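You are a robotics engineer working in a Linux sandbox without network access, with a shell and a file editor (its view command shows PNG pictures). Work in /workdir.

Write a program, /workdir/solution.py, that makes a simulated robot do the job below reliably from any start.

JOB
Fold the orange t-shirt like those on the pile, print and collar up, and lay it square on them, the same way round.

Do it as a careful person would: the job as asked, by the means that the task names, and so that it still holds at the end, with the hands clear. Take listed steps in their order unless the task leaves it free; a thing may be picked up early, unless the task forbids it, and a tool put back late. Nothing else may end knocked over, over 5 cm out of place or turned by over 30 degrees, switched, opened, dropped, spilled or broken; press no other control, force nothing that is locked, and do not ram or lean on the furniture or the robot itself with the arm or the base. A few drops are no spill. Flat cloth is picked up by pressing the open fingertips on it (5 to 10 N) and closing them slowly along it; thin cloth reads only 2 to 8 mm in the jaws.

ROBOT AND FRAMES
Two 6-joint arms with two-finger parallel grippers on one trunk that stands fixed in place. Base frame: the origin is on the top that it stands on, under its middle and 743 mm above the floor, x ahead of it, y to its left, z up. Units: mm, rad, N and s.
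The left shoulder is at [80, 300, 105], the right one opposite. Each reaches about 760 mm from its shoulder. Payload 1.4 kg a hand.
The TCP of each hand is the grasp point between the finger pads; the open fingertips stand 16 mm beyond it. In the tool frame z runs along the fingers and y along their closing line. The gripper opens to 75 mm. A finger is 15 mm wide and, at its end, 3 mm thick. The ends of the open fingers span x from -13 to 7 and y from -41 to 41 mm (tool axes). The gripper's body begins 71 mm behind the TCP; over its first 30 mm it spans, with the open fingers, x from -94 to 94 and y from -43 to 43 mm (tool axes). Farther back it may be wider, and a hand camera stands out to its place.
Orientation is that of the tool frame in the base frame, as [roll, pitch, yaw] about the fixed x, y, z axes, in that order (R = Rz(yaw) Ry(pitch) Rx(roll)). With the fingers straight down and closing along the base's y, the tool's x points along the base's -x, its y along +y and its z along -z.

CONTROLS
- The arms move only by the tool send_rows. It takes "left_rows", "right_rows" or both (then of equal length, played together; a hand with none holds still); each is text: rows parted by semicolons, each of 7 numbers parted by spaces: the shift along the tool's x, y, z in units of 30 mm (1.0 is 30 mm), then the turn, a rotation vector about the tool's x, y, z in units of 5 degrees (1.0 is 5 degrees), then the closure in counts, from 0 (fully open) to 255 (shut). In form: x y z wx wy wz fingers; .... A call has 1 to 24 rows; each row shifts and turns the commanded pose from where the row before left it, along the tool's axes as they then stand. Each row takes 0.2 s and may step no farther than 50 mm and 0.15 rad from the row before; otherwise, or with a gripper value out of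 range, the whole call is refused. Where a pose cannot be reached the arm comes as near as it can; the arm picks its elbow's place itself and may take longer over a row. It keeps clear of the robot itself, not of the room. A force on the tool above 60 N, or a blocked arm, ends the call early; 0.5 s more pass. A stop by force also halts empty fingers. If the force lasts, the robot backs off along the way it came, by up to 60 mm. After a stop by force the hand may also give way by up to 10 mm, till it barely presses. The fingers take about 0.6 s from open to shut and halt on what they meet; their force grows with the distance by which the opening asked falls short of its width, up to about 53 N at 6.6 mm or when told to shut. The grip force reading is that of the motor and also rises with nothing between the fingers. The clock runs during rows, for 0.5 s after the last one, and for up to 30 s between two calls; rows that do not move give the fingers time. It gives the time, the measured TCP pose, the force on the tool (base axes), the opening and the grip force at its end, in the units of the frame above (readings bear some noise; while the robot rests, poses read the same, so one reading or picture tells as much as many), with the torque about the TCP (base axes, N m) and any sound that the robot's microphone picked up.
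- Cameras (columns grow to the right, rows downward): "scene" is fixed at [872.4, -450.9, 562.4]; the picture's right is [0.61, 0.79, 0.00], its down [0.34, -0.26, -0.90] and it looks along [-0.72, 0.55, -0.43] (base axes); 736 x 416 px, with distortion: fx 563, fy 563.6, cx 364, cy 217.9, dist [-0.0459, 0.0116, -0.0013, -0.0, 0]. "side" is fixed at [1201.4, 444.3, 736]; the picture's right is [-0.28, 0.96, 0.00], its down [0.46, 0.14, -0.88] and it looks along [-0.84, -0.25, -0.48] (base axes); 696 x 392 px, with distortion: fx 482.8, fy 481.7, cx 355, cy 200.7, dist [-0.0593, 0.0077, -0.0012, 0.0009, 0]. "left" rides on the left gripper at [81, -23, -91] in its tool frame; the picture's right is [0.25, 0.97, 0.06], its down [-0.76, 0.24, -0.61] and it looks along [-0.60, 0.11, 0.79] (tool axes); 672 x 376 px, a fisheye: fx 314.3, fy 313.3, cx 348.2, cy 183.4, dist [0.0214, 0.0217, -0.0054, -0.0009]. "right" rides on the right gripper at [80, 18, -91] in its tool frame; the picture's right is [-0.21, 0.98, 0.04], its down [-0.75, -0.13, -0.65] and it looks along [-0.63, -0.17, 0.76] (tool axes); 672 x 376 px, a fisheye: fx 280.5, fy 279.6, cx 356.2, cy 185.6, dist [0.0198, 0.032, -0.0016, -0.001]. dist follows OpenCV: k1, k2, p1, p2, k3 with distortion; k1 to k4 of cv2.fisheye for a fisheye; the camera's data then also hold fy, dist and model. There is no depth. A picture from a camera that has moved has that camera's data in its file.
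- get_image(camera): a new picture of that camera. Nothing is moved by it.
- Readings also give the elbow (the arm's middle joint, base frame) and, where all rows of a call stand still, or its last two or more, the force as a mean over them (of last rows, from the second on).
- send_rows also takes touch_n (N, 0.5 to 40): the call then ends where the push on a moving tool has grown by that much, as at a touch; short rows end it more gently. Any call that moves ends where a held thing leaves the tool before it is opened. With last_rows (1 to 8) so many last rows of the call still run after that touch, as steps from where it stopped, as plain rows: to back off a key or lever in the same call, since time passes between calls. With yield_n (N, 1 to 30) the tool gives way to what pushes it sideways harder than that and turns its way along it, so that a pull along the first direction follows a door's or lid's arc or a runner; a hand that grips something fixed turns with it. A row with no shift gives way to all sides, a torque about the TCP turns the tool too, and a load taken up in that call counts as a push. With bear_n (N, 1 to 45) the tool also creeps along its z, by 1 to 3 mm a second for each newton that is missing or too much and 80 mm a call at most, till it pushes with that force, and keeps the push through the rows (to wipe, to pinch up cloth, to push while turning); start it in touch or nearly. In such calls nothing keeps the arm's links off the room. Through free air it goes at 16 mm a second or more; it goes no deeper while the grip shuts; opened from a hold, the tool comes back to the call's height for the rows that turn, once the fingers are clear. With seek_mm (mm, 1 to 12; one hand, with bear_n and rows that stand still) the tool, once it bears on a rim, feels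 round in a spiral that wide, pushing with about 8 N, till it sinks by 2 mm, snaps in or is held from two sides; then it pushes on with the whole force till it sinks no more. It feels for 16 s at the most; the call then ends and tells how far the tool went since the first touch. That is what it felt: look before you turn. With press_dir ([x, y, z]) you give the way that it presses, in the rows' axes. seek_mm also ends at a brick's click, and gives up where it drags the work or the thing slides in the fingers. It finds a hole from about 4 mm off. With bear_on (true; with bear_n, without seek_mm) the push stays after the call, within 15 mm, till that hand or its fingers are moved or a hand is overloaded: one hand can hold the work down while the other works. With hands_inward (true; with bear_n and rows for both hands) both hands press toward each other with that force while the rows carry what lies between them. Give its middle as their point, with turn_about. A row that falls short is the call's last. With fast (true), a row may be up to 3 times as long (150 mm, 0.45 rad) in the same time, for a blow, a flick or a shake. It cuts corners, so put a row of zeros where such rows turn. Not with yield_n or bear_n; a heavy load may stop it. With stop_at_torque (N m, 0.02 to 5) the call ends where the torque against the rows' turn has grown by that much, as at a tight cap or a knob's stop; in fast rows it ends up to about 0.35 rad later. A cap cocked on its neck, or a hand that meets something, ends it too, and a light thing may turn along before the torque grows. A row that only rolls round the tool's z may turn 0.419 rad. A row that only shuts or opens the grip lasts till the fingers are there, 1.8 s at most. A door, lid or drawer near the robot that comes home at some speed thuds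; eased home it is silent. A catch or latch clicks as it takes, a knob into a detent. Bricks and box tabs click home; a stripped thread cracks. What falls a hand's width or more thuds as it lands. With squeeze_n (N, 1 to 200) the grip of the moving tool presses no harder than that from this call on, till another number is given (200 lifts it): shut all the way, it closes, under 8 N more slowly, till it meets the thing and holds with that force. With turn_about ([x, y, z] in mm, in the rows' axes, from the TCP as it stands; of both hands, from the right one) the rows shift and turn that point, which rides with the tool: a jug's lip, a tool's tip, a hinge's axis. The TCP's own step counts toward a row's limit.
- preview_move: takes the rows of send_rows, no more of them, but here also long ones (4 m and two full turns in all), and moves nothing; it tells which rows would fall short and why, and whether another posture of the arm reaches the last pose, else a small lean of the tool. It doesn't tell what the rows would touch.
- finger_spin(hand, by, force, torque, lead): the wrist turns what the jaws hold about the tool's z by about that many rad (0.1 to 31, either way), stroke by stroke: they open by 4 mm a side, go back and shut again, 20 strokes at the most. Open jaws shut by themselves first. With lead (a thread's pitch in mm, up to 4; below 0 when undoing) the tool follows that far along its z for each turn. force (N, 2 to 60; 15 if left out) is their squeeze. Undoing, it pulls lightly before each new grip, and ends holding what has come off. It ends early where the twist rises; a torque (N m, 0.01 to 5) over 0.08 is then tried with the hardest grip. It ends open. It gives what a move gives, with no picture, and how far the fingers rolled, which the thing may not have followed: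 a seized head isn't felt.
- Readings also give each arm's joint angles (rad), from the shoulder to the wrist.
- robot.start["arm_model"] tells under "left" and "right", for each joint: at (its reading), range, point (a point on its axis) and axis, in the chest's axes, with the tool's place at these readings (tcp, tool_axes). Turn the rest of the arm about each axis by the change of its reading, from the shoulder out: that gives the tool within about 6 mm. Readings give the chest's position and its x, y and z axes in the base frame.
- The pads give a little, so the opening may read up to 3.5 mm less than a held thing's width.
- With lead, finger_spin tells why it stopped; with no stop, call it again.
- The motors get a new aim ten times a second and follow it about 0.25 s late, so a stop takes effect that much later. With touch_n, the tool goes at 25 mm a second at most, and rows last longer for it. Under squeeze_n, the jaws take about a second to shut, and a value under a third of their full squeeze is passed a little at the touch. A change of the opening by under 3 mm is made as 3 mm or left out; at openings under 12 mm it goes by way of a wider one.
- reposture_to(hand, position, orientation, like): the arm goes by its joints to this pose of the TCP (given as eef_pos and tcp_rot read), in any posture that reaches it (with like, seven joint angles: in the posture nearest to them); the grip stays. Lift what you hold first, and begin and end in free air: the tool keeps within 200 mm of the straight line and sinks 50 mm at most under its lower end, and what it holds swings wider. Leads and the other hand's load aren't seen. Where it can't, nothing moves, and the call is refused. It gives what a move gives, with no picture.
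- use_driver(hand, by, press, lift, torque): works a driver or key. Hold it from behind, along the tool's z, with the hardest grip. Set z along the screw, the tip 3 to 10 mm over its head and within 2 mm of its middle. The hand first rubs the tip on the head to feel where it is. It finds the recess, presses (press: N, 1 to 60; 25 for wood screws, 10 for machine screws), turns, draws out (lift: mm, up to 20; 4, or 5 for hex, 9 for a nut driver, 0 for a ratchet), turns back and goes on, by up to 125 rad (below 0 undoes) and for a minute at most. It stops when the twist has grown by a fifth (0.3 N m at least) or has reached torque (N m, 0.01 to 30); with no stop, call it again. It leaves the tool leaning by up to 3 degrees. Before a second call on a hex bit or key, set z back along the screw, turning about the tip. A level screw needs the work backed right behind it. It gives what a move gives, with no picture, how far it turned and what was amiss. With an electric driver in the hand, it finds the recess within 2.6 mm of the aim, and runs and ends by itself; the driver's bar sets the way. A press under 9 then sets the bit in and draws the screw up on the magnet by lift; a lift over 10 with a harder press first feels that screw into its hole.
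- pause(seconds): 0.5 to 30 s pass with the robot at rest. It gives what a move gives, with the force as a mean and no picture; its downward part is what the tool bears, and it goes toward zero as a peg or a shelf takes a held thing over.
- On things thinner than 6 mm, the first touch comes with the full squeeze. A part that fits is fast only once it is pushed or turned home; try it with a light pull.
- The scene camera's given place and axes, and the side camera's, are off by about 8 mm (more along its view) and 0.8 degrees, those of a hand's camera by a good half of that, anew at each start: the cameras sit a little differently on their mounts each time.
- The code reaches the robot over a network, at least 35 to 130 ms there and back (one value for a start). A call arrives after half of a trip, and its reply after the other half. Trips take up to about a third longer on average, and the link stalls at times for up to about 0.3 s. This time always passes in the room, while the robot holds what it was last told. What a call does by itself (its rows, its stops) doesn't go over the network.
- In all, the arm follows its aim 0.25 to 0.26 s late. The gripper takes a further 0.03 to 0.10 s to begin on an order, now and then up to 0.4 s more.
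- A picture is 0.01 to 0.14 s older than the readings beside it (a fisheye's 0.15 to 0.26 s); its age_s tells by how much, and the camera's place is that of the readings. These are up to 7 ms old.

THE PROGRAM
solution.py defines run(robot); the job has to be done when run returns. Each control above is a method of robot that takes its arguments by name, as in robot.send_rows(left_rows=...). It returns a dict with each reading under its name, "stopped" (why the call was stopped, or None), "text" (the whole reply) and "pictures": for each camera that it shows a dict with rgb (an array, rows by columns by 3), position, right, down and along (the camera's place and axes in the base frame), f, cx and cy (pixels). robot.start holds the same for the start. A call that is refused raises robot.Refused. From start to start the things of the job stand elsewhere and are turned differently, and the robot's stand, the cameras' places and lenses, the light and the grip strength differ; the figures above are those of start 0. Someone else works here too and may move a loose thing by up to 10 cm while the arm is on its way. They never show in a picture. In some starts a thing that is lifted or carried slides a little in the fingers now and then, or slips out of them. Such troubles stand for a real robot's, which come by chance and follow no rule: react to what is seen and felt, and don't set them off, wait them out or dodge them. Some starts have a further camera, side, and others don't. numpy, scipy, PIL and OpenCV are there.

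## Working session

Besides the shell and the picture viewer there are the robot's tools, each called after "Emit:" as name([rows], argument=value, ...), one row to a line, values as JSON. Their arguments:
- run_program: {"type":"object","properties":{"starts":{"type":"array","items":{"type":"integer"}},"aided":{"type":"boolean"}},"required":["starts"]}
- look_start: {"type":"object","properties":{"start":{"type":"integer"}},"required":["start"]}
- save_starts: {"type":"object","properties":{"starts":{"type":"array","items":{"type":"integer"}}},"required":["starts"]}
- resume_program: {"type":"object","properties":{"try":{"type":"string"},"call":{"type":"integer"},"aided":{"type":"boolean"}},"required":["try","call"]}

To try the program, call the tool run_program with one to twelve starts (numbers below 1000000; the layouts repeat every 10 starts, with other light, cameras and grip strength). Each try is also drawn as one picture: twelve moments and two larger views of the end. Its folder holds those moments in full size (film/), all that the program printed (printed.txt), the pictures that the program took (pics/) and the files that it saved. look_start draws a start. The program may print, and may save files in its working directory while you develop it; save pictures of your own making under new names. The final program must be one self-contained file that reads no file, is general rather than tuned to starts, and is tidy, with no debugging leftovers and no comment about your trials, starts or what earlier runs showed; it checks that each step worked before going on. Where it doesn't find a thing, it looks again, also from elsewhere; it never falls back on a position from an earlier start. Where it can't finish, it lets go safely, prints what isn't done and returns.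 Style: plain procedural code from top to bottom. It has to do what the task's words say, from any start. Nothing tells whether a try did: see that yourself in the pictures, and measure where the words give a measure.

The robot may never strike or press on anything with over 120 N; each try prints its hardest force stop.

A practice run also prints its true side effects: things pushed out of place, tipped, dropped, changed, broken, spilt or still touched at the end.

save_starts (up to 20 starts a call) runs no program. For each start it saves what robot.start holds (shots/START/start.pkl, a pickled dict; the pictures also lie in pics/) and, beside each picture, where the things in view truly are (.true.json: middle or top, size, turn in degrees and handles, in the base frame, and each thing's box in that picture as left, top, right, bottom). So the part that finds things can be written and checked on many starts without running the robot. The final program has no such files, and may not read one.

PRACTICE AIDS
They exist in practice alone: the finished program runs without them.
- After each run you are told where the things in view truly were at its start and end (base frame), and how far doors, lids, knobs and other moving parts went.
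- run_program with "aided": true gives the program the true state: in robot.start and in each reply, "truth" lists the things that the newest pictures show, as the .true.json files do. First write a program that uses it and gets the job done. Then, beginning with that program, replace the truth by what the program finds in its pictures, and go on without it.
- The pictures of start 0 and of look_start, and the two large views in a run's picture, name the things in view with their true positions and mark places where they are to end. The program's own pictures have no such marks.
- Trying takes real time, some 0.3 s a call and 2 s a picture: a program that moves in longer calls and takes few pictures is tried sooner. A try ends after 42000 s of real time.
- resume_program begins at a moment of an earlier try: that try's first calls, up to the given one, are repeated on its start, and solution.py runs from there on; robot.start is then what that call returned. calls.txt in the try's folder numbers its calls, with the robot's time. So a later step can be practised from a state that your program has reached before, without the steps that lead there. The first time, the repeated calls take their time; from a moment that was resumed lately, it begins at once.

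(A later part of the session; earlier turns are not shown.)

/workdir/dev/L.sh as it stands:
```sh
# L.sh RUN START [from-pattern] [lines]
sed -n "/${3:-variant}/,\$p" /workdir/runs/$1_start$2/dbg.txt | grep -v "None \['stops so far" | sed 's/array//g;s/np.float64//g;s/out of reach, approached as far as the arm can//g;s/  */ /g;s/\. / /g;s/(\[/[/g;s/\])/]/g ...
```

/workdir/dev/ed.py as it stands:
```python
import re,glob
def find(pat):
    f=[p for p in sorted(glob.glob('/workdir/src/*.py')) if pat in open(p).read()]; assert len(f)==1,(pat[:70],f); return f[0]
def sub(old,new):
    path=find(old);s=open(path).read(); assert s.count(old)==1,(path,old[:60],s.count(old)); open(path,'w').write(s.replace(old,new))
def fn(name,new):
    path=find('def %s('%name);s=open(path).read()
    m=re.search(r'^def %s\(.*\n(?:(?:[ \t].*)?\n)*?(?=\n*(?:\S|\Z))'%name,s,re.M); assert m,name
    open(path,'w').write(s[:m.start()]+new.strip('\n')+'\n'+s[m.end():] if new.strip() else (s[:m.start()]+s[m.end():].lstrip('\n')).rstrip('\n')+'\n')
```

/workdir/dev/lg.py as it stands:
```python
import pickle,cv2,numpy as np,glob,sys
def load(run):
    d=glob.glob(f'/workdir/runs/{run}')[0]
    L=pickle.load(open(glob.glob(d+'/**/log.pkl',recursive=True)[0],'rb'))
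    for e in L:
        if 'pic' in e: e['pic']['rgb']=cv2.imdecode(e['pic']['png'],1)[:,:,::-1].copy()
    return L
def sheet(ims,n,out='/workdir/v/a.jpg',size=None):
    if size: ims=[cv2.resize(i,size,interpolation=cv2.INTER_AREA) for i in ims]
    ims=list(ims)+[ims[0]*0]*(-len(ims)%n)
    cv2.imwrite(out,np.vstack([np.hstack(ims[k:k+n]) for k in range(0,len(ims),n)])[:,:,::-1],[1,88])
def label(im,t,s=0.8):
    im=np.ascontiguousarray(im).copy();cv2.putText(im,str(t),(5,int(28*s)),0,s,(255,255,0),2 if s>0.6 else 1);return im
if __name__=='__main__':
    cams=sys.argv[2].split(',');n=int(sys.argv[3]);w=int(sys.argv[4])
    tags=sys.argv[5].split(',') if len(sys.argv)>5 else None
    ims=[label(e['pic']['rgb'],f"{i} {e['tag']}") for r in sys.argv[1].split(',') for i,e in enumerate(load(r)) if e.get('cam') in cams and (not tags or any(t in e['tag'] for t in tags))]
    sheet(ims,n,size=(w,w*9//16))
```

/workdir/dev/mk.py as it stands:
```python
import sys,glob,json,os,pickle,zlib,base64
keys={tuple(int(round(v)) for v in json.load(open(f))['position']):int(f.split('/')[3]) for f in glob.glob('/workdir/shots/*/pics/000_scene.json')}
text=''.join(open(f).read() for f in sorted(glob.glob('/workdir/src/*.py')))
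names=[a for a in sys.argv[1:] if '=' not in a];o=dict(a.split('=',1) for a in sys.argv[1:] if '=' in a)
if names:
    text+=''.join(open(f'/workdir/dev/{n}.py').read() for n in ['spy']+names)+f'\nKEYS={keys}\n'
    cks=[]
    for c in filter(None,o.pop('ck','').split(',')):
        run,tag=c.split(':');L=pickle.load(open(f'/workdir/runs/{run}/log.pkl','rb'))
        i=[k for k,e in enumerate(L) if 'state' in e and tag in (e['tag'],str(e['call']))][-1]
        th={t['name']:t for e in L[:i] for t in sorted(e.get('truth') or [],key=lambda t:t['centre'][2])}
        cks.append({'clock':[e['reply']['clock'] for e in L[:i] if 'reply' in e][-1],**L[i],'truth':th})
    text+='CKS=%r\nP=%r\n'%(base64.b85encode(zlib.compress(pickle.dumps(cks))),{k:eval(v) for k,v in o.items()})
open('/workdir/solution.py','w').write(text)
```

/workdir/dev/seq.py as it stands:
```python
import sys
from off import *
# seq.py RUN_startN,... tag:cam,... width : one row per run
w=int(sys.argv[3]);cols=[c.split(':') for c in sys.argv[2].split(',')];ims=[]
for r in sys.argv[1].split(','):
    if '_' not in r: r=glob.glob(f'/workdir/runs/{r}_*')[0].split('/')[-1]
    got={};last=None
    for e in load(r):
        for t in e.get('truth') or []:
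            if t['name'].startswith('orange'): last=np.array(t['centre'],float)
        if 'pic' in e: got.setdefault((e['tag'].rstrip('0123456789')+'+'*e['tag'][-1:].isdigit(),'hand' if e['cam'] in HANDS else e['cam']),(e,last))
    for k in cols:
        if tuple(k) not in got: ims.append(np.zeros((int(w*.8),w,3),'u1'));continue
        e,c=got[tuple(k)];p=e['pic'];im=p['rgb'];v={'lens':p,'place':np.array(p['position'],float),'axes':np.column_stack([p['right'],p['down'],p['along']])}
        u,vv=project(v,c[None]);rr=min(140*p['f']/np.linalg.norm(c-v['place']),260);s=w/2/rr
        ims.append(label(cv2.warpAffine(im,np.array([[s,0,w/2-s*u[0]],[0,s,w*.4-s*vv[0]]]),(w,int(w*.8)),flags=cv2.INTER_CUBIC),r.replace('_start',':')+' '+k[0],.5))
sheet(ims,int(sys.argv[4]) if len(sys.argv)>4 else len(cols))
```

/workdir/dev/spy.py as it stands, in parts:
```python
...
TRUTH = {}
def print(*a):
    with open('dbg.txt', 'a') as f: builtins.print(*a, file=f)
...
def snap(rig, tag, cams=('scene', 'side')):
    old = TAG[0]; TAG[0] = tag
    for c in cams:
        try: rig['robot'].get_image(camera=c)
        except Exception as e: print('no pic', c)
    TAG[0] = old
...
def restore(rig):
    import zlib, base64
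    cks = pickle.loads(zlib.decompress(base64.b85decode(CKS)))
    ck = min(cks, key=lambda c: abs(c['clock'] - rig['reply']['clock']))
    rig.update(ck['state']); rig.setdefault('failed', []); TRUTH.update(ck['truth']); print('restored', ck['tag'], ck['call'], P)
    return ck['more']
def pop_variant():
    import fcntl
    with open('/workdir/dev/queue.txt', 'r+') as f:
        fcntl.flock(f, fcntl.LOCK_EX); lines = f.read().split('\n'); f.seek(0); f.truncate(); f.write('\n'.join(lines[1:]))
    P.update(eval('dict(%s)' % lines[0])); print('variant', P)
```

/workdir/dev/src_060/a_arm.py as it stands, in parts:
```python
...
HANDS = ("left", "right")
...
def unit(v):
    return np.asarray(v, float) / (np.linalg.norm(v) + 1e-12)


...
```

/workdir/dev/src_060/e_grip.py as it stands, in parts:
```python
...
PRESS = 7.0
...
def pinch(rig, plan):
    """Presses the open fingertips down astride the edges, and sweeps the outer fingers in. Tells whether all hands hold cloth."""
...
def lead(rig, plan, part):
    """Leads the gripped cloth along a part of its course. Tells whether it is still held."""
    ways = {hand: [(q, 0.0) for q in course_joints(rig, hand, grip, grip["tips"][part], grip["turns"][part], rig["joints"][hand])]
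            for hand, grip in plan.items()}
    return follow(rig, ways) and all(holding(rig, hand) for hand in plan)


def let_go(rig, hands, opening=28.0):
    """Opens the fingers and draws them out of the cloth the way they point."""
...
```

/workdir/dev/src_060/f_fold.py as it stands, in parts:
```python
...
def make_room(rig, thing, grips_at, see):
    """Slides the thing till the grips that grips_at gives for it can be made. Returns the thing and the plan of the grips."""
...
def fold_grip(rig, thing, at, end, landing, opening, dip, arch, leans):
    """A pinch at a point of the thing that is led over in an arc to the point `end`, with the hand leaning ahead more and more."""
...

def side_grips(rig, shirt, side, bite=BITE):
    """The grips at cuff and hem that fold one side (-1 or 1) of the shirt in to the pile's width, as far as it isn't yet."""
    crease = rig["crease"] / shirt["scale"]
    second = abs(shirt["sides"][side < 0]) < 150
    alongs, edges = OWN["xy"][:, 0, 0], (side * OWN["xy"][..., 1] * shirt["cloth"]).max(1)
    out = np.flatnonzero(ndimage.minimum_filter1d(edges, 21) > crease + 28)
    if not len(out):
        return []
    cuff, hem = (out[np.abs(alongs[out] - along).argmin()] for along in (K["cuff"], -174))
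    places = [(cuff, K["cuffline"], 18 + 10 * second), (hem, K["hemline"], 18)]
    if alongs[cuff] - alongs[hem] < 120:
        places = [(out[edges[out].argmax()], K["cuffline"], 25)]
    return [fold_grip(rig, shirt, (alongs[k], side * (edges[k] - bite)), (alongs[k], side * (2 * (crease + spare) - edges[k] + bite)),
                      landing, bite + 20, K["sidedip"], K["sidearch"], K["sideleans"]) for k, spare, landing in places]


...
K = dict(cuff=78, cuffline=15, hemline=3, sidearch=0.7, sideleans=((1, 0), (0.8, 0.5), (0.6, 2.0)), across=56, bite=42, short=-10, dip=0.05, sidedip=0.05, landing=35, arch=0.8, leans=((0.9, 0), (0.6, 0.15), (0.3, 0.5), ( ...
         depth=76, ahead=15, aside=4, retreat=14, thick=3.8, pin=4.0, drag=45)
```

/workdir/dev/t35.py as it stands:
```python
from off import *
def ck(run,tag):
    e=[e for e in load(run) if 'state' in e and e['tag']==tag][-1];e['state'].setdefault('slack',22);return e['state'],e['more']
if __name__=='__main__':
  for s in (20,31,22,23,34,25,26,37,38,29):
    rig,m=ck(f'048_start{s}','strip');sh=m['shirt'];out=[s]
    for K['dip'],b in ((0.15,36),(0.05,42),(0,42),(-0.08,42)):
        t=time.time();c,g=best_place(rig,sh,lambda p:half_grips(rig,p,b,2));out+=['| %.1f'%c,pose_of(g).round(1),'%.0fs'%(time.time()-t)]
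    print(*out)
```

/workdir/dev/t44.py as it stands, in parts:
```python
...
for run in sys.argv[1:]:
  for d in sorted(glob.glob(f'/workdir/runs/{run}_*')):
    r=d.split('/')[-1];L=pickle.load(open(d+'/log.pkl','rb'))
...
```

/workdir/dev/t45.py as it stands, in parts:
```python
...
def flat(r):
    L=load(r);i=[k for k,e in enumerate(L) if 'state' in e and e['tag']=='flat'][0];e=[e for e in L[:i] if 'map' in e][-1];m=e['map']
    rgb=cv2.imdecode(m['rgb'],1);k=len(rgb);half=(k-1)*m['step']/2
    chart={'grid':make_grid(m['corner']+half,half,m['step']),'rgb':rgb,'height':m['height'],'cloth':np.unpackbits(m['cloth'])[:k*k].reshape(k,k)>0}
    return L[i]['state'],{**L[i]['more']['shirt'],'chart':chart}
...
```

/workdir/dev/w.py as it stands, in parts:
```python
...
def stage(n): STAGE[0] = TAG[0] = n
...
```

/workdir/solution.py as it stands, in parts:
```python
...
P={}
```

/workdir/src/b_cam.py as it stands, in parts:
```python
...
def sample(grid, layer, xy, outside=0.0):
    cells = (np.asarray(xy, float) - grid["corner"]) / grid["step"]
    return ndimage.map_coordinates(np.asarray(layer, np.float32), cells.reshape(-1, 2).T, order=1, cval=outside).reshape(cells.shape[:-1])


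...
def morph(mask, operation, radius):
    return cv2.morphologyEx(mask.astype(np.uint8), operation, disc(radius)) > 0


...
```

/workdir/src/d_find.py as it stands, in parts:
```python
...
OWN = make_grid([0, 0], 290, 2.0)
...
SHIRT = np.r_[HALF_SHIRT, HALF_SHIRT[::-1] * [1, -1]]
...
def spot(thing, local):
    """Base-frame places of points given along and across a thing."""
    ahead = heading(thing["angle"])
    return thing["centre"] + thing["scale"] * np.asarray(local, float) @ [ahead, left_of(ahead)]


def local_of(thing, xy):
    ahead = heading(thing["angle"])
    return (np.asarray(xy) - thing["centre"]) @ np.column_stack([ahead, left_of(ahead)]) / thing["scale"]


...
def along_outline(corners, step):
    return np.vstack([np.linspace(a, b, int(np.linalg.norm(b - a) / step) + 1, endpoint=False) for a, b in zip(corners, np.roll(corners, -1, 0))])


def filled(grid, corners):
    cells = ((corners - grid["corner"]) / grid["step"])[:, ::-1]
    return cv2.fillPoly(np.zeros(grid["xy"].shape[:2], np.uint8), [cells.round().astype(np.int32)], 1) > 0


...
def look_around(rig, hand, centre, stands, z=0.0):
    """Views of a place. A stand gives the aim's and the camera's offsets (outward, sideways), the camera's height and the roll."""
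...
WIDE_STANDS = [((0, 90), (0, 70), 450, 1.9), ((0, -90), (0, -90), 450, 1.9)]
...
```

View /workdir/v/a.jpg

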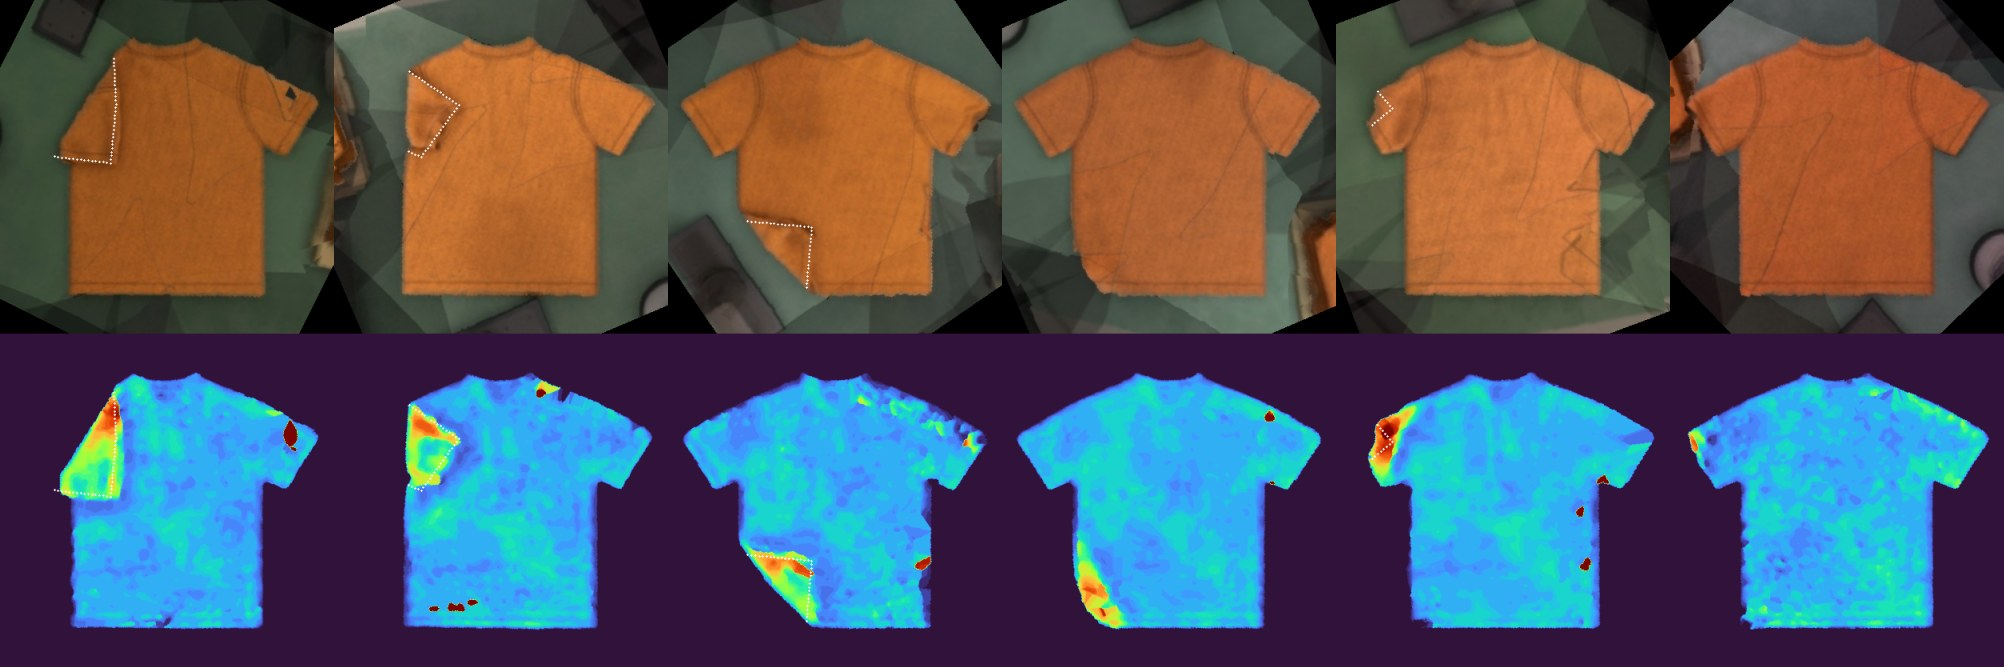

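```bash
cd /workdir/dev && cat > p_tmp.py <<'E'
from ed import *
sub('''def side_grips(''','''def flap_tip(shirt):
    """Where the tip of a large turned-over part of the shirt lies, and where it belongs; or None. Its mirror image is missing from the outline."""
    labels, count = ndimage.label(morph(filled(OWN, SHIRT) & ~shirt["cloth"], cv2.MORPH_OPEN, 6))
    for missing in (labels == label + 1 for label in range(count)):
        crease = OWN["xy"][morph(missing, cv2.MORPH_DILATE, 1) & shirt["cloth"]]
        if len(crease) > 30:
            middle, part = crease.mean(0), OWN["xy"][missing]
            out = np.linalg.svd(crease - middle)[2][1]
            out *= np.sign((part.mean(0) - middle) @ out)
            home = max(along_outline(SHIRT, 6), key=lambda point: point @ out - 5 * max(np.linalg.norm(part - point, axis=1).min(), 12))
            length = (home - middle) @ out
            if length > 55:
                return home - (2 * length - 14) * out, home
    return None


def flap_grips(rig, shirt):
    """The grip that turns such a part back. The sweeping finger stays higher than the other one, so that it spares the cloth below."""
    tip, home = flap_tip(shirt)
    bite = K["fbite"] * unit(home - tip)
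    return [fold_grip(rig, shirt, tip + bite, home - bite * 0.7, 12, K["fbite"] + 16, K["fdip"], 0.6, K["sideleans"])]


def side_grips(''')
E
python p_tmp.py; cat > e19.py <<'E'

def main(rig):
    global PRESS
    pop_variant(); K.update(P); PRESS = P.get('press', 7)
    shirt = restore(rig)['shirt']
    print('flap', flap_tip(shirt))
    shirt, plan = make_room(rig, shirt, lambda placed: flap_grips(rig, placed), see_shirt)
    hand = next(iter(plan))
    pinch(rig, plan); snap(rig, 'ina', [hand, 'scene'])
    for n, part in enumerate((slice(0, 3), slice(3, 7), slice(7, None))):
        lead(rig, plan, part); snap(rig, 'in' + 'bcd'[n], [hand, 'scene'])
    let_go(rig, plan); snap(rig, 'ine', [hand, 'scene'])
    stage('inf'); look_around(rig, hand, shirt['centre'], WIDE_STANDS[:1]); snap(rig, 'inf', ['scene']); print('TRUE open', TRUTH['orange club t-shirt']['lies_open'], TRUTH['orange club t-shirt']['top_z'] - rig['table'])
E
cat > queue.txt <<'E'
fbite=32,fdip=-0.1,press=5
fbite=32,fdip=-0.25,press=4
E
python mk.py w e9 e19 ck=060_start40:flat,060_start45:flat,060_start46:flat; grep 'CHECKPOINT flat' ../runs/060_start4[056]/dbg.txt
```

```text
../runs/060_start40/dbg.txt:CHECKPOINT flat 85
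../runs/060_start45/dbg.txt:CHECKPOINT flat 85
../runs/060_start46/dbg.txt:CHECKPOINT flat 88
```

Emit:
resume_program(try="060_start40", call=85, aided=true)

```text
start 40: the program ran to its end; ended at 269 s after 132 calls; force stops 0; side effects: none; picture: runs/067_start40/film.png
truly, at the start (base frame, mm): orange club t-shirt middle [310.0, 100.0, 0.0], its own corners (two of the hem, then the upper outer ends) [[530.0, -12.0, -1.0], [263.0, -149.0, -1.0], [224.0, 72.0, 16.0], [459.0, 297.0, -1.0]], the middle of its top edge [219.0, 258.0, -1.0], 96% lying open; shirt basket middle [515.0, 448.0, 29.0], turned 28.0 degrees; folded club t-shirt middle [667.0, 202.0, 38.0]; folded club t-shirt middle [663.0, 204.0, 18.0]; shirt board middle [664.0, 204.0, 3.0], turned 13.0 degrees
truly, at the end (base frame, mm): orange club t-shirt middle [316.0, 3.0, 4.0], its own corners (two of the hem, then the upper outer ends) [[266.0, 224.0, -1.0], [523.0, 95.0, 2.0], [351.0, -92.0, 29.0], [118.0, 63.0, -2.0]], the middle of its top edge [241.0, -100.0, -2.0], 75% lying open; shirt basket middle [515.0, 448.0, 29.0], turned 28.0 degrees; folded club t-shirt middle [667.0, 202.0, 38.0]; folded club t-shirt middle [663.0, 204.0, 18.0]; shirt board middle [664.0, 204.0, 3.0], turned 13.0 degrees
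```

Emit:
resume_program(try="060_start40", call=85, aided=true)

```text
start 40: the program ran to its end; ended at 154 s after 50 calls; force stops 0; side effects: none; picture: runs/068_start40/film.png
truly, at the start (base frame, mm): orange club t-shirt middle [310.0, 100.0, 0.0], its own corners (two of the hem, then the upper outer ends) [[530.0, -12.0, -1.0], [263.0, -149.0, -1.0], [224.0, 72.0, 16.0], [459.0, 297.0, -1.0]], the middle of its top edge [219.0, 258.0, -1.0], 96% lying open; shirt basket middle [515.0, 448.0, 29.0], turned 28.0 degrees; folded club t-shirt middle [667.0, 202.0, 38.0]; folded club t-shirt middle [663.0, 204.0, 18.0]; shirt board middle [664.0, 204.0, 3.0], turned 13.0 degrees
truly, at the end (base frame, mm): orange club t-shirt middle [296.0, 144.0, 0.0], its own corners (two of the hem, then the upper outer ends) [[497.0, 290.0, -1.0], [492.0, -11.0, -1.0], [204.0, -62.0, 6.0], [224.0, 375.0, -2.0]], the middle of its top edge [124.0, 154.0, -1.0], 100% lying open; shirt basket middle [515.0, 448.0, 29.0], turned 28.0 degrees; folded club t-shirt middle [667.0, 202.0, 38.0]; folded club t-shirt middle [663.0, 204.0, 18.0]; shirt board middle [664.0, 204.0, 3.0], turned 13.0 degrees
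```

```bash
cd /workdir/dev && for r in 067 068; do echo $r; W=170 bash L.sh $r 40 variant 60 | grep -vE '^==|^restored' ; done; python seq.py 067_start40,068_start40 ina:hand,inb:hand,inc:hand,ind:hand,ine:hand,inf:scene 320
```

```text
067
variant {'fbite': 32, 'fdip': -0.1, 'press': 5}
flap ([ 5.53, 87.49], [102., 240.])
best place 1.7 (323,154) 176 sc
choose 40.7 limit 2.0 None
choose 0.0 limit 4.0 [(0.0)], {'left': ([384., 157.], [0.92, 0.38, 0 ], [ 0., 0., -1.]), 'right': ([206., 68.], [0.71, 0.71, 0 ], [ 0., 0., -1.])})
slide 12
 (328,143) 171 scale 0.99 covered 0.79
 edges [[0, -149, -155, -225, -159], [0, 153, 155, 131, 91]]
best place 2.2 (308,43) -58 sca
choose 25.6 limit 2.2 None
choose 0.0 limit 4.0 [(0.0)], {'right': ([216., 60.], [0., 1., 0.], [ 0., 0., -1.]), 'left': ([441., 228.], [1., 0., 0.], [ 0., 0., -1.])})
slide 12
 (288,86) -91 scale 0.99 covered 0.67
 edges [[0, -49, -193, -219, -133], [0, 101, 147, 155, 137]]
best place 1.5 (328,146) -101 s
choose 14.8 limit 4.4 None
choose 0.0 limit 4.0 [(0.0)], {'right': ([286., -23.], [0.38, 0.92, 0 ], [ 0., 0., -1.]), 'left': ([292., 196.], [1., 0., 0.], [ 0., 0., -1.])})
slide 12
 (304,133) -86 scale 0.99 covered 0.7
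 edges [[0, -103, -139, -225, -99], [0, 145, 159, 159, 121]]
best place 1.4 (344,153) -106 s
choose 11.2 limit 10.7 None
choose 0.0 limit 4.0 [(0.0)], {'right': ([311., 24.], [0.38, 0.92, 0 ], [ 0., 0., -1.]), 'left': ([297., 242.], [1., 0., 0.], [ 0., 0., -1.])})
slide 12
 (318,83) -106 scale 0.99 covered 0.71
 edges [[-145, -145, -165, -213, 0], [149, 147, 155, 115, 0]]
best place 1.0 (298,123) -116 s
choose 1.6 limit 17.3 [(1.6)], {'right': ([350., 34.], [-0.25, -0.96, -0.1 ], [ 0.4 , -0.01, -0.92])})
 right [351.4 42.6 4 ] off [15.9 20.5 22.9] q [ 1.13 0.49 1.75 0.6 0.37 -1.84] F [-0.7, 2.5, 5.4] w 4.0
 right [349.9 25.2 21.2] off [ 2.1 0.3 -2.2] q [ 1.11 0.34 1.93 0.47 0.35 -1.85] F [0.5, 2.5, -0.3] w 3.8
 right [334.5 -31.2 46.9] off [ 1.7 2.2 -1.4] q [ 1.03 -0.06 2.39 0.14 0.25 -1.9 ] F [1.1, 2.2, 0.3] w 3.8
 right [318.4 -97 15.9] off [2.7 3.5 3.5] q [ 0.96 -0.24 2.85 -0.35 0.26 -1.78] F [-0.9, 0.6, 1.7] w 3.7
TRUE open 0.75 33.45239642709243
068
variant {'fbite': 32, 'fdip': -0.25, 'press': 4}
flap ([ 5.53, 87.49], [102., 240.])
best place 2.2 (303,154) 176 sc
choose 45.3 limit 2.5 None
choose 0.0 limit 4.0 [(0.0)], {'left': ([384., 157.], [0.92, 0.38, 0 ], [ 0., 0., -1.]), 'right': ([206., 68.], [0.71, 0.71, 0 ], [ 0., 0., -1.])})
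slide 12
 (315,153) 175 scale 0.99 covered 0.86
 edges [[0, -153, -151, -231, -147], [0, 151, 151, 145, 99]]
best place 1.2 (315,153) 175 sc
choose 1.2 limit 2.5 [(1.2)], {'right': ([278., 38.], [0.35, 0.91, 0.24], [-0.23, 0.33, -0.92])})
 right [280.6 42.2 3.9] off [ 3.3 14.2 15 ] q [ 0.76 0.54 1.66 0.78 -0.41 1.04] F [0.6, 1.1, 5.9] w 2.4
 right [273.5 31.1 18 ] off [-0 -0.2 -2.3] q [ 0.74 0.4 1.84 0.65 -0.43 1.03] F [0.8, 0.9, -0.7] w 2.4
 right [243.4 -11.7 38.6] off [ 0.1 -1.3 -3.6] q [ 0.67 0.03 2.29 0.34 -0.51 0.98] F [0.4, 1.8, -0.5] w 2.4
 right [210.9 -58.5 12.2] off [ 2.5 0 -0.3] q [ 0.5 -0.17 2.85 -0.31 -0.74 0.86] F [-1.2, 0.8, 0.1] w 2.3
TRUE open 1.0 22.45239642709243
```

View /workdir/v/a.jpg

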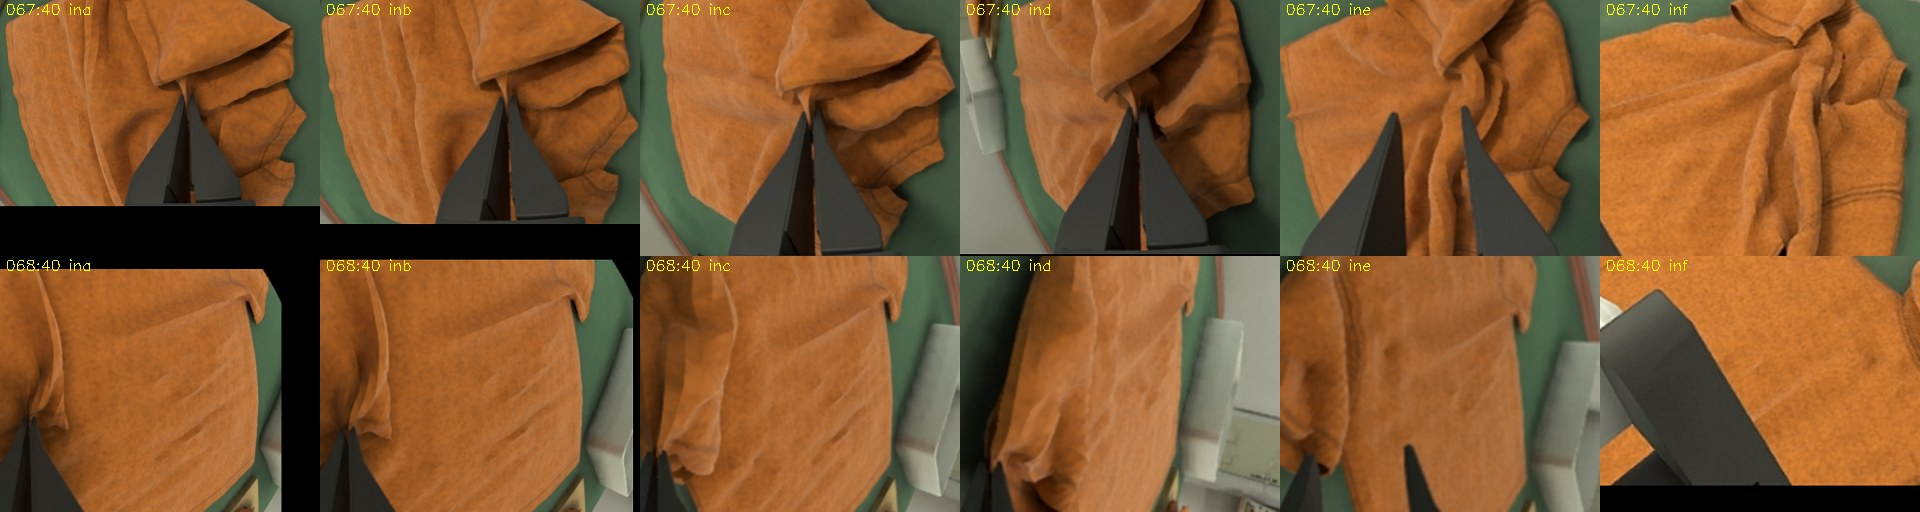

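```bash
cd /workdir/dev && python maps.py 067:40 4 420 "" h=0 out=/workdir/v/b.jpg; python - <<'E'
from t35 import *
L=load('068_start40');P=[e for e in L if 'pic' in e and e['tag']=='slid' and e['cam'] in HANDS]
a=cv2.imread('/workdir/v/b.jpg')
b=np.hstack([cv2.resize(e['pic']['rgb'][:,:,::-1],(420,235)) for e in P[:4]])
cv2.imwrite('/workdir/v/a.jpg',np.vstack([a,b]))
E
```

```text
(no output)
```

View /workdir/v/a.jpg

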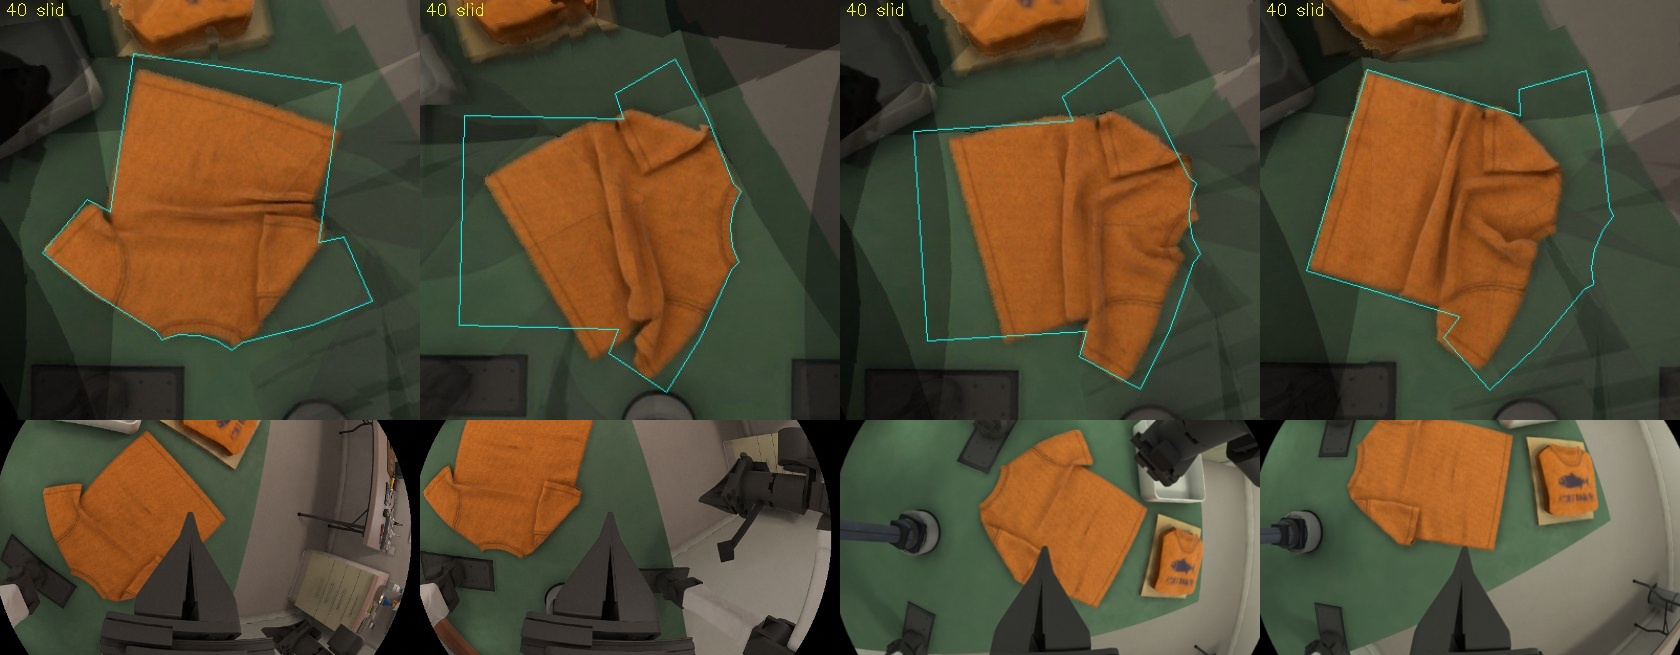

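```bash
cd /workdir/dev && cat > t46.py <<'E'
from t35 import *
import re
rows=[]
for run in sys.argv[1:]:
  for d in sorted(glob.glob(f'/workdir/runs/{run}_*')):
    txt=open(d+'/dbg.txt').read().replace('array','').split('\n');cur=None;pend=None;folds=0
    for l in txt:
        m=re.search(r'\((-?\d+),(-?\d+)\) (-?\d+) scale \S+ covered (\S+)',l)
        if m:
            new=np.array([float(v) for v in m.groups()])
            if pend is not None and cur is not None:
                F={'centre':cur[:2],'angle':np.radians(cur[2]),'scale':1};p=local_of(F,pend);p=p[np.argsort(-p[:,0]-.01*p[:,1])]
                rot=(new[2]-cur[2]+180)%360-180
                kind='along' if abs(p[0,1])<15 else 'across' if abs(p[0,0]-p[1,0])<30 else 'lead' if p[0,1]*rot>0 else 'trail'
                rows.append((folds,kind,abs(rot),d.split('/')[-1].replace('_start',':'),local_of(F,new[:2]).round(),round(100*(new[3]-cur[3]))))
            cur=new;pend=None
        if l.startswith('choose') and 'None' not in l:
            pts=np.array([[float(a),float(b)] for a,b in re.findall(r"': \(\(\[ *(-?[\d.]+), *(-?[\d.]+)\]",l)]);lim=float(l.split()[3])
        if l.startswith('slide 12') and len(pts)==2 and lim in (4,15,60): pend=pts
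        if l.startswith('== pinch True'): folds+=1
rows.sort(key=lambda r:r[:3])
for k,g in itertools.groupby(rows,key=lambda r:r[:2]):
    print(k,' '.join('%d°/%d:%d%s'%(r[2],np.linalg.norm(r[4]),r[5],'(%s %s)'%(r[3],r[4]) if r[5]<-3 else '') for r in g))
E
python t46.py 045 046 047 048 060
```

```text
(0, 'across') 64°/200:-8(047:19 [-39. 197.]) 64°/245:-12(048:29 [-37. 243.]) 101°/100:-4(047:3 [83. 56.])
(0, 'along') 0°/100:-1 0°/98:-1 11°/30:0 11°/38:-2 12°/157:-1 14°/155:0 21°/59:-6(048:20 [-13.  58.]) 23°/58:0 23°/56:-2 24°/58:-1 42°/100:-7(047:2 [   9. -100.]) 43°/99:-4(047:12 [ 11. -99.]) 43°/99:-1 43°/115:-6(060:42 [  23. -113.]) 62°/94:-2 62°/93:-2 74°/221:-3
(0, 'lead') 1°/17:-1 14°/185:-1 26°/171:-1 53°/118:-3 54°/120:-2 64°/180:-1 64°/202:0 64°/229:1 65°/180:-4(047:5 [  34. -177.]) 65°/168:0 65°/181:0 84°/227:-3 84°/26:-2 93°/272:-3 95°/280:0 105°/61:-2
(0, 'trail') 0°/18:-1 0°/21:0 0°/26:-1 0°/22:1 0°/207:-1 1°/17:0 1°/21:1 2°/22:-1 3°/19:0 25°/89:-1 25°/89:-1
(1, 'along') 11°/118:-4(060:40 [ 92. -74.]) 14°/118:-1 52°/86:1 61°/95:0 64°/121:0
(1, 'lead') 46°/14:1 47°/53:2 73°/65:0 73°/105:0 74°/60:0 75°/106:-8(048:38 [ 70. -80.]) 100°/104:0 101°/130:0 106°/91:0 114°/155:-5(048:36 [154.  23.]) 126°/105:1
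(1, 'trail') 87°/100:-3 88°/14:-3 90°/79:-1 105°/58:0 113°/189:-1 114°/124:-4(060:42 [ 99. -76.]) 119°/132:-3 122°/30:-2 122°/149:0 126°/64:-10(060:30 [60. 23.]) 129°/54:-3 130°/73:3 132°/46:-2 133°/120:-2 133°/70:0 133°/63:-2 139°/47:0 139°/15:-2 141°/22:-3 142°/56:-1 142°/28:-1 142°/84:-1 143°/22:-11(047:12 [-21.   9.]) 143°/31:-1 150°/37:-1 151°/43:-1 152°/30:-3 157°/56:-11(060:42 [-55. -11.])
(2, 'along') 0°/25:0 0°/24:-1 0°/25:0 0°/23:0 0°/21:0 0°/15:2 0°/60:-1 1°/26:-1 1°/27:0 1°/26:-1 1°/26:-1 1°/41:0 1°/24:0 1°/19:0 1°/20:0 1°/23:0 1°/19:0 1°/23:-2 1°/18:-1 11°/36:1 11°/23:0 12°/81:1 13°/39:-1 13°/42:1 13°/84:0 14°/86:1 15°/60:0 22°/21:-1 25°/64:0 25°/59:0 25°/72:0 25°/70:0 26°/88:1 27°/79:1 33°/46:0 33°/61:-1 34°/100:0 36°/81:1 36°/160:0 46°/171:0 101°/82:-3 111°/108:1 132°/128:0
(2, 'lead') 1°/99:1 2°/17:1 10°/28:-1 26°/72:1 43°/44:0 46°/118:0 47°/115:-1 48°/99:0 53°/69:2 54°/1:-2 54°/85:2 55°/99:0 56°/22:0 65°/34:0 82°/88:1 83°/92:0 171°/84:-1
(2, 'trail') 1°/23:-1 1°/16:0 26°/127:1 34°/123:-1 35°/89:-1 35°/148:1 36°/169:0 37°/126:0 45°/150:-1 56°/143:1 57°/102:-1 63°/22:0 79°/64:-1 82°/87:-2 83°/109:0 90°/94:-2 91°/63:2 92°/69:0 92°/112:-1 93°/105:0 102°/118:0 111°/78:2 131°/111:-1 134°/110:-1 148°/92:-1
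```

```bash
cd /workdir/dev && cat > t47.py <<'E'
from t45 import *
for d in sorted(glob.glob('/workdir/runs/04[5678]_*')+glob.glob('/workdir/runs/060_*'),key=lambda s:s[-1]):
    r=d.split('/')[-1]
    if r[-1] not in '05639': continue
    try: rig,s=flat(r)
    except Exception: continue
    L=pickle.load(open(d+'/log.pkl','rb'));o=[t for e in L for t in e.get('truth') or [] if t['name'].startswith('orange')][0]
    c=s['chart'];bright=np.log(c['rgb'][...,:2].sum(2)+20.)
    own=local_of(s,np.array(o['own_corners'])[:,:2]);H=np.array([[-200,-151],[-200,151],[102,240],[102,-240]],float);k=np.linalg.norm(own-H,axis=1).argmax()
    f=flap_tip(s);tip,home=f or (own[k],H[k]);out=unit(home-tip)
    p=along_outline(SHIRT,3);n=np.roll(p,-1,0)-np.roll(p,1,0);n=np.c_[-n[:,1],n[:,0]]/np.linalg.norm(n,axis=1)[:,None]
    dist=np.linalg.norm(p-home,axis=1);sel=(dist>8)&(dist<(50 if f else 30))
    P=p[sel][:,None]+n[sel][:,None]*np.arange(-16,17.)[:,None];P=P-2*((P-(tip+home)/2)@out)[...,None]*out
    B=sample(c['grid'],bright,spot(s,P));Hh=sample(c['grid'],c['height'],spot(s,P))
    Bs=ndimage.uniform_filter1d(B,5,axis=0);step=np.abs(Bs[:,4:]-Bs[:,:-4]).max(1)
    print(r,'true',own[k].round(),'len %d'%(np.linalg.norm(own[k]-H[k])/2),'z',o['own_corners'][k][2]-o['own_corners'][k-1][2],'found',f and tip.round(),'step %.2f %.2f'%(np.median(step),np.mean(step)),'h',np.median(Hh,0)[::4].round())
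E
python t47.py
```

```text
048_start20 true [16. 82.] len 90 z 17.0 found [ 7. 91.] step 0.19 0.18 h [ 7.  7.  8.  9. 11. 12. 11.  6.  5.]
047_start0 true [14. 81.] len 90 z 17.0 found [ 7. 90.] step 0.16 0.16 h [ 9.  9.  9. 10. 12. 12. 12.  8.  7.]
047_start10 true [16. 83.] len 89 z 17.0 found [ 6. 88.] step 0.24 0.22 h [ 9.  9. 11. 12. 12. 12.  9.  6.  2.]
060_start30 true [14. 81.] len 90 z 17.0 found [ 7. 89.] step 0.14 0.15 h [ 9.  9. 10. 12. 12. 12. 11.  8.  6.]
060_start40 true [16. 82.] len 90 z 17.0 found [ 6. 87.] step 0.22 0.20 h [10. 10. 11. 13. 14. 13. 12.  8.  5.]
047_start3 true [-143.  110.] len 35 z 0.0 found None step 0.05 0.07 h [24. 24. 24. 18. 18. 14. 12. 13. 12.]
047_start13 true [-147.  111.] len 33 z 0.0 found None step 0.06 0.09 h [20. 22. 22. 22. 22. 22. 21. 17. 16.]
048_start23 true [-147.  110.] len 33 z 0.0 found None step 0.09 0.11 h [20. 24. 20. 20. 20. 23. 22. 22. 22.]
060_start43 true [-144.  108.] len 35 z 0.0 found None step 0.08 0.08 h [19. 19. 19. 19. 19. 19. 19. 20. 18.]
048_start35 true [102.  74.] len 83 z 19.0 found [99. 65.] step 0.12 0.13 h [12. 17. 15. 13. 12.  7.  5.  5.  5.]
048_start25 true [101.  72.] len 83 z 19.0 found [98. 65.] step 0.11 0.13 h [12. 17. 17. 14. 11.  7.  5.  5.  5.]
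047_start5 true [101.  73.] len 83 z 19.0 found [97. 64.] step 0.10 0.12 h [12. 16. 14. 12. 11.  6.  4.  3.  3.]
047_start15 true [101.  73.] len 83 z 19.0 found [95. 66.] step 0.14 0.17 h [12. 15. 16. 15. 10.  7.  4.  4.  4.]
060_start45 true [101.  72.] len 83 z 19.0 found [96. 66.] step 0.11 0.13 h [12. 16. 17. 14. 11.  8.  5.  4.  4.]
047_start16 true [-119.   45.] len 66 z 26.0 found [-95.  35.] step 0.12 0.15 h [21. 21. 21. 18. 12. 12.  7.  5.  5.]
048_start36 true [-119.   45.] len 66 z 26.0 found [-96.  34.] step 0.11 0.12 h [19. 21. 22. 18. 14. 12.  7.  6.  5.]
048_start26 true [-119.   47.] len 66 z 26.0 found [-93.  36.] step 0.12 0.12 h [20. 21. 21. 12. 12.  9.  7.  5.  5.]
047_start6 true [-119.   46.] len 66 z 26.0 found [-94.  36.] step 0.11 0.14 h [24. 24. 22. 22. 13. 12.  8.  5.  5.]
060_start46 true [-118.   48.] len 65 z 26.0 found [-94.  36.] step 0.14 0.13 h [18. 21. 20. 18. 12. 12.  7.  5.  5.]
060_start56 true [-118.   46.] len 66 z 26.0 found [-94.  34.] step 0.15 0.13 h [16. 19. 20. 11. 12.  8.  6.  5.  5.]
047_start9 true [105. 185.] len 27 z -1.0 found None step 0.22 0.17 h [23. 23. 23. 23. 25. 27. 27. 26. 26.]
047_start19 true [106. 185.] len 27 z -1.0 found None step 0.16 0.13 h [23. 24. 24. 24. 24. 26. 26. 27. 27.]
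048_start29 true [102. 183.] len 28 z -1.0 found None step 0.16 0.14 h [26. 26. 27. 27. 27. 27. 29. 27. 28.]
060_start49 true [107. 185.] len 27 z -1.0 found None step 0.28 0.22 h [20. 20. 22. 22. 24. 25. 26. 25. 25.]
```

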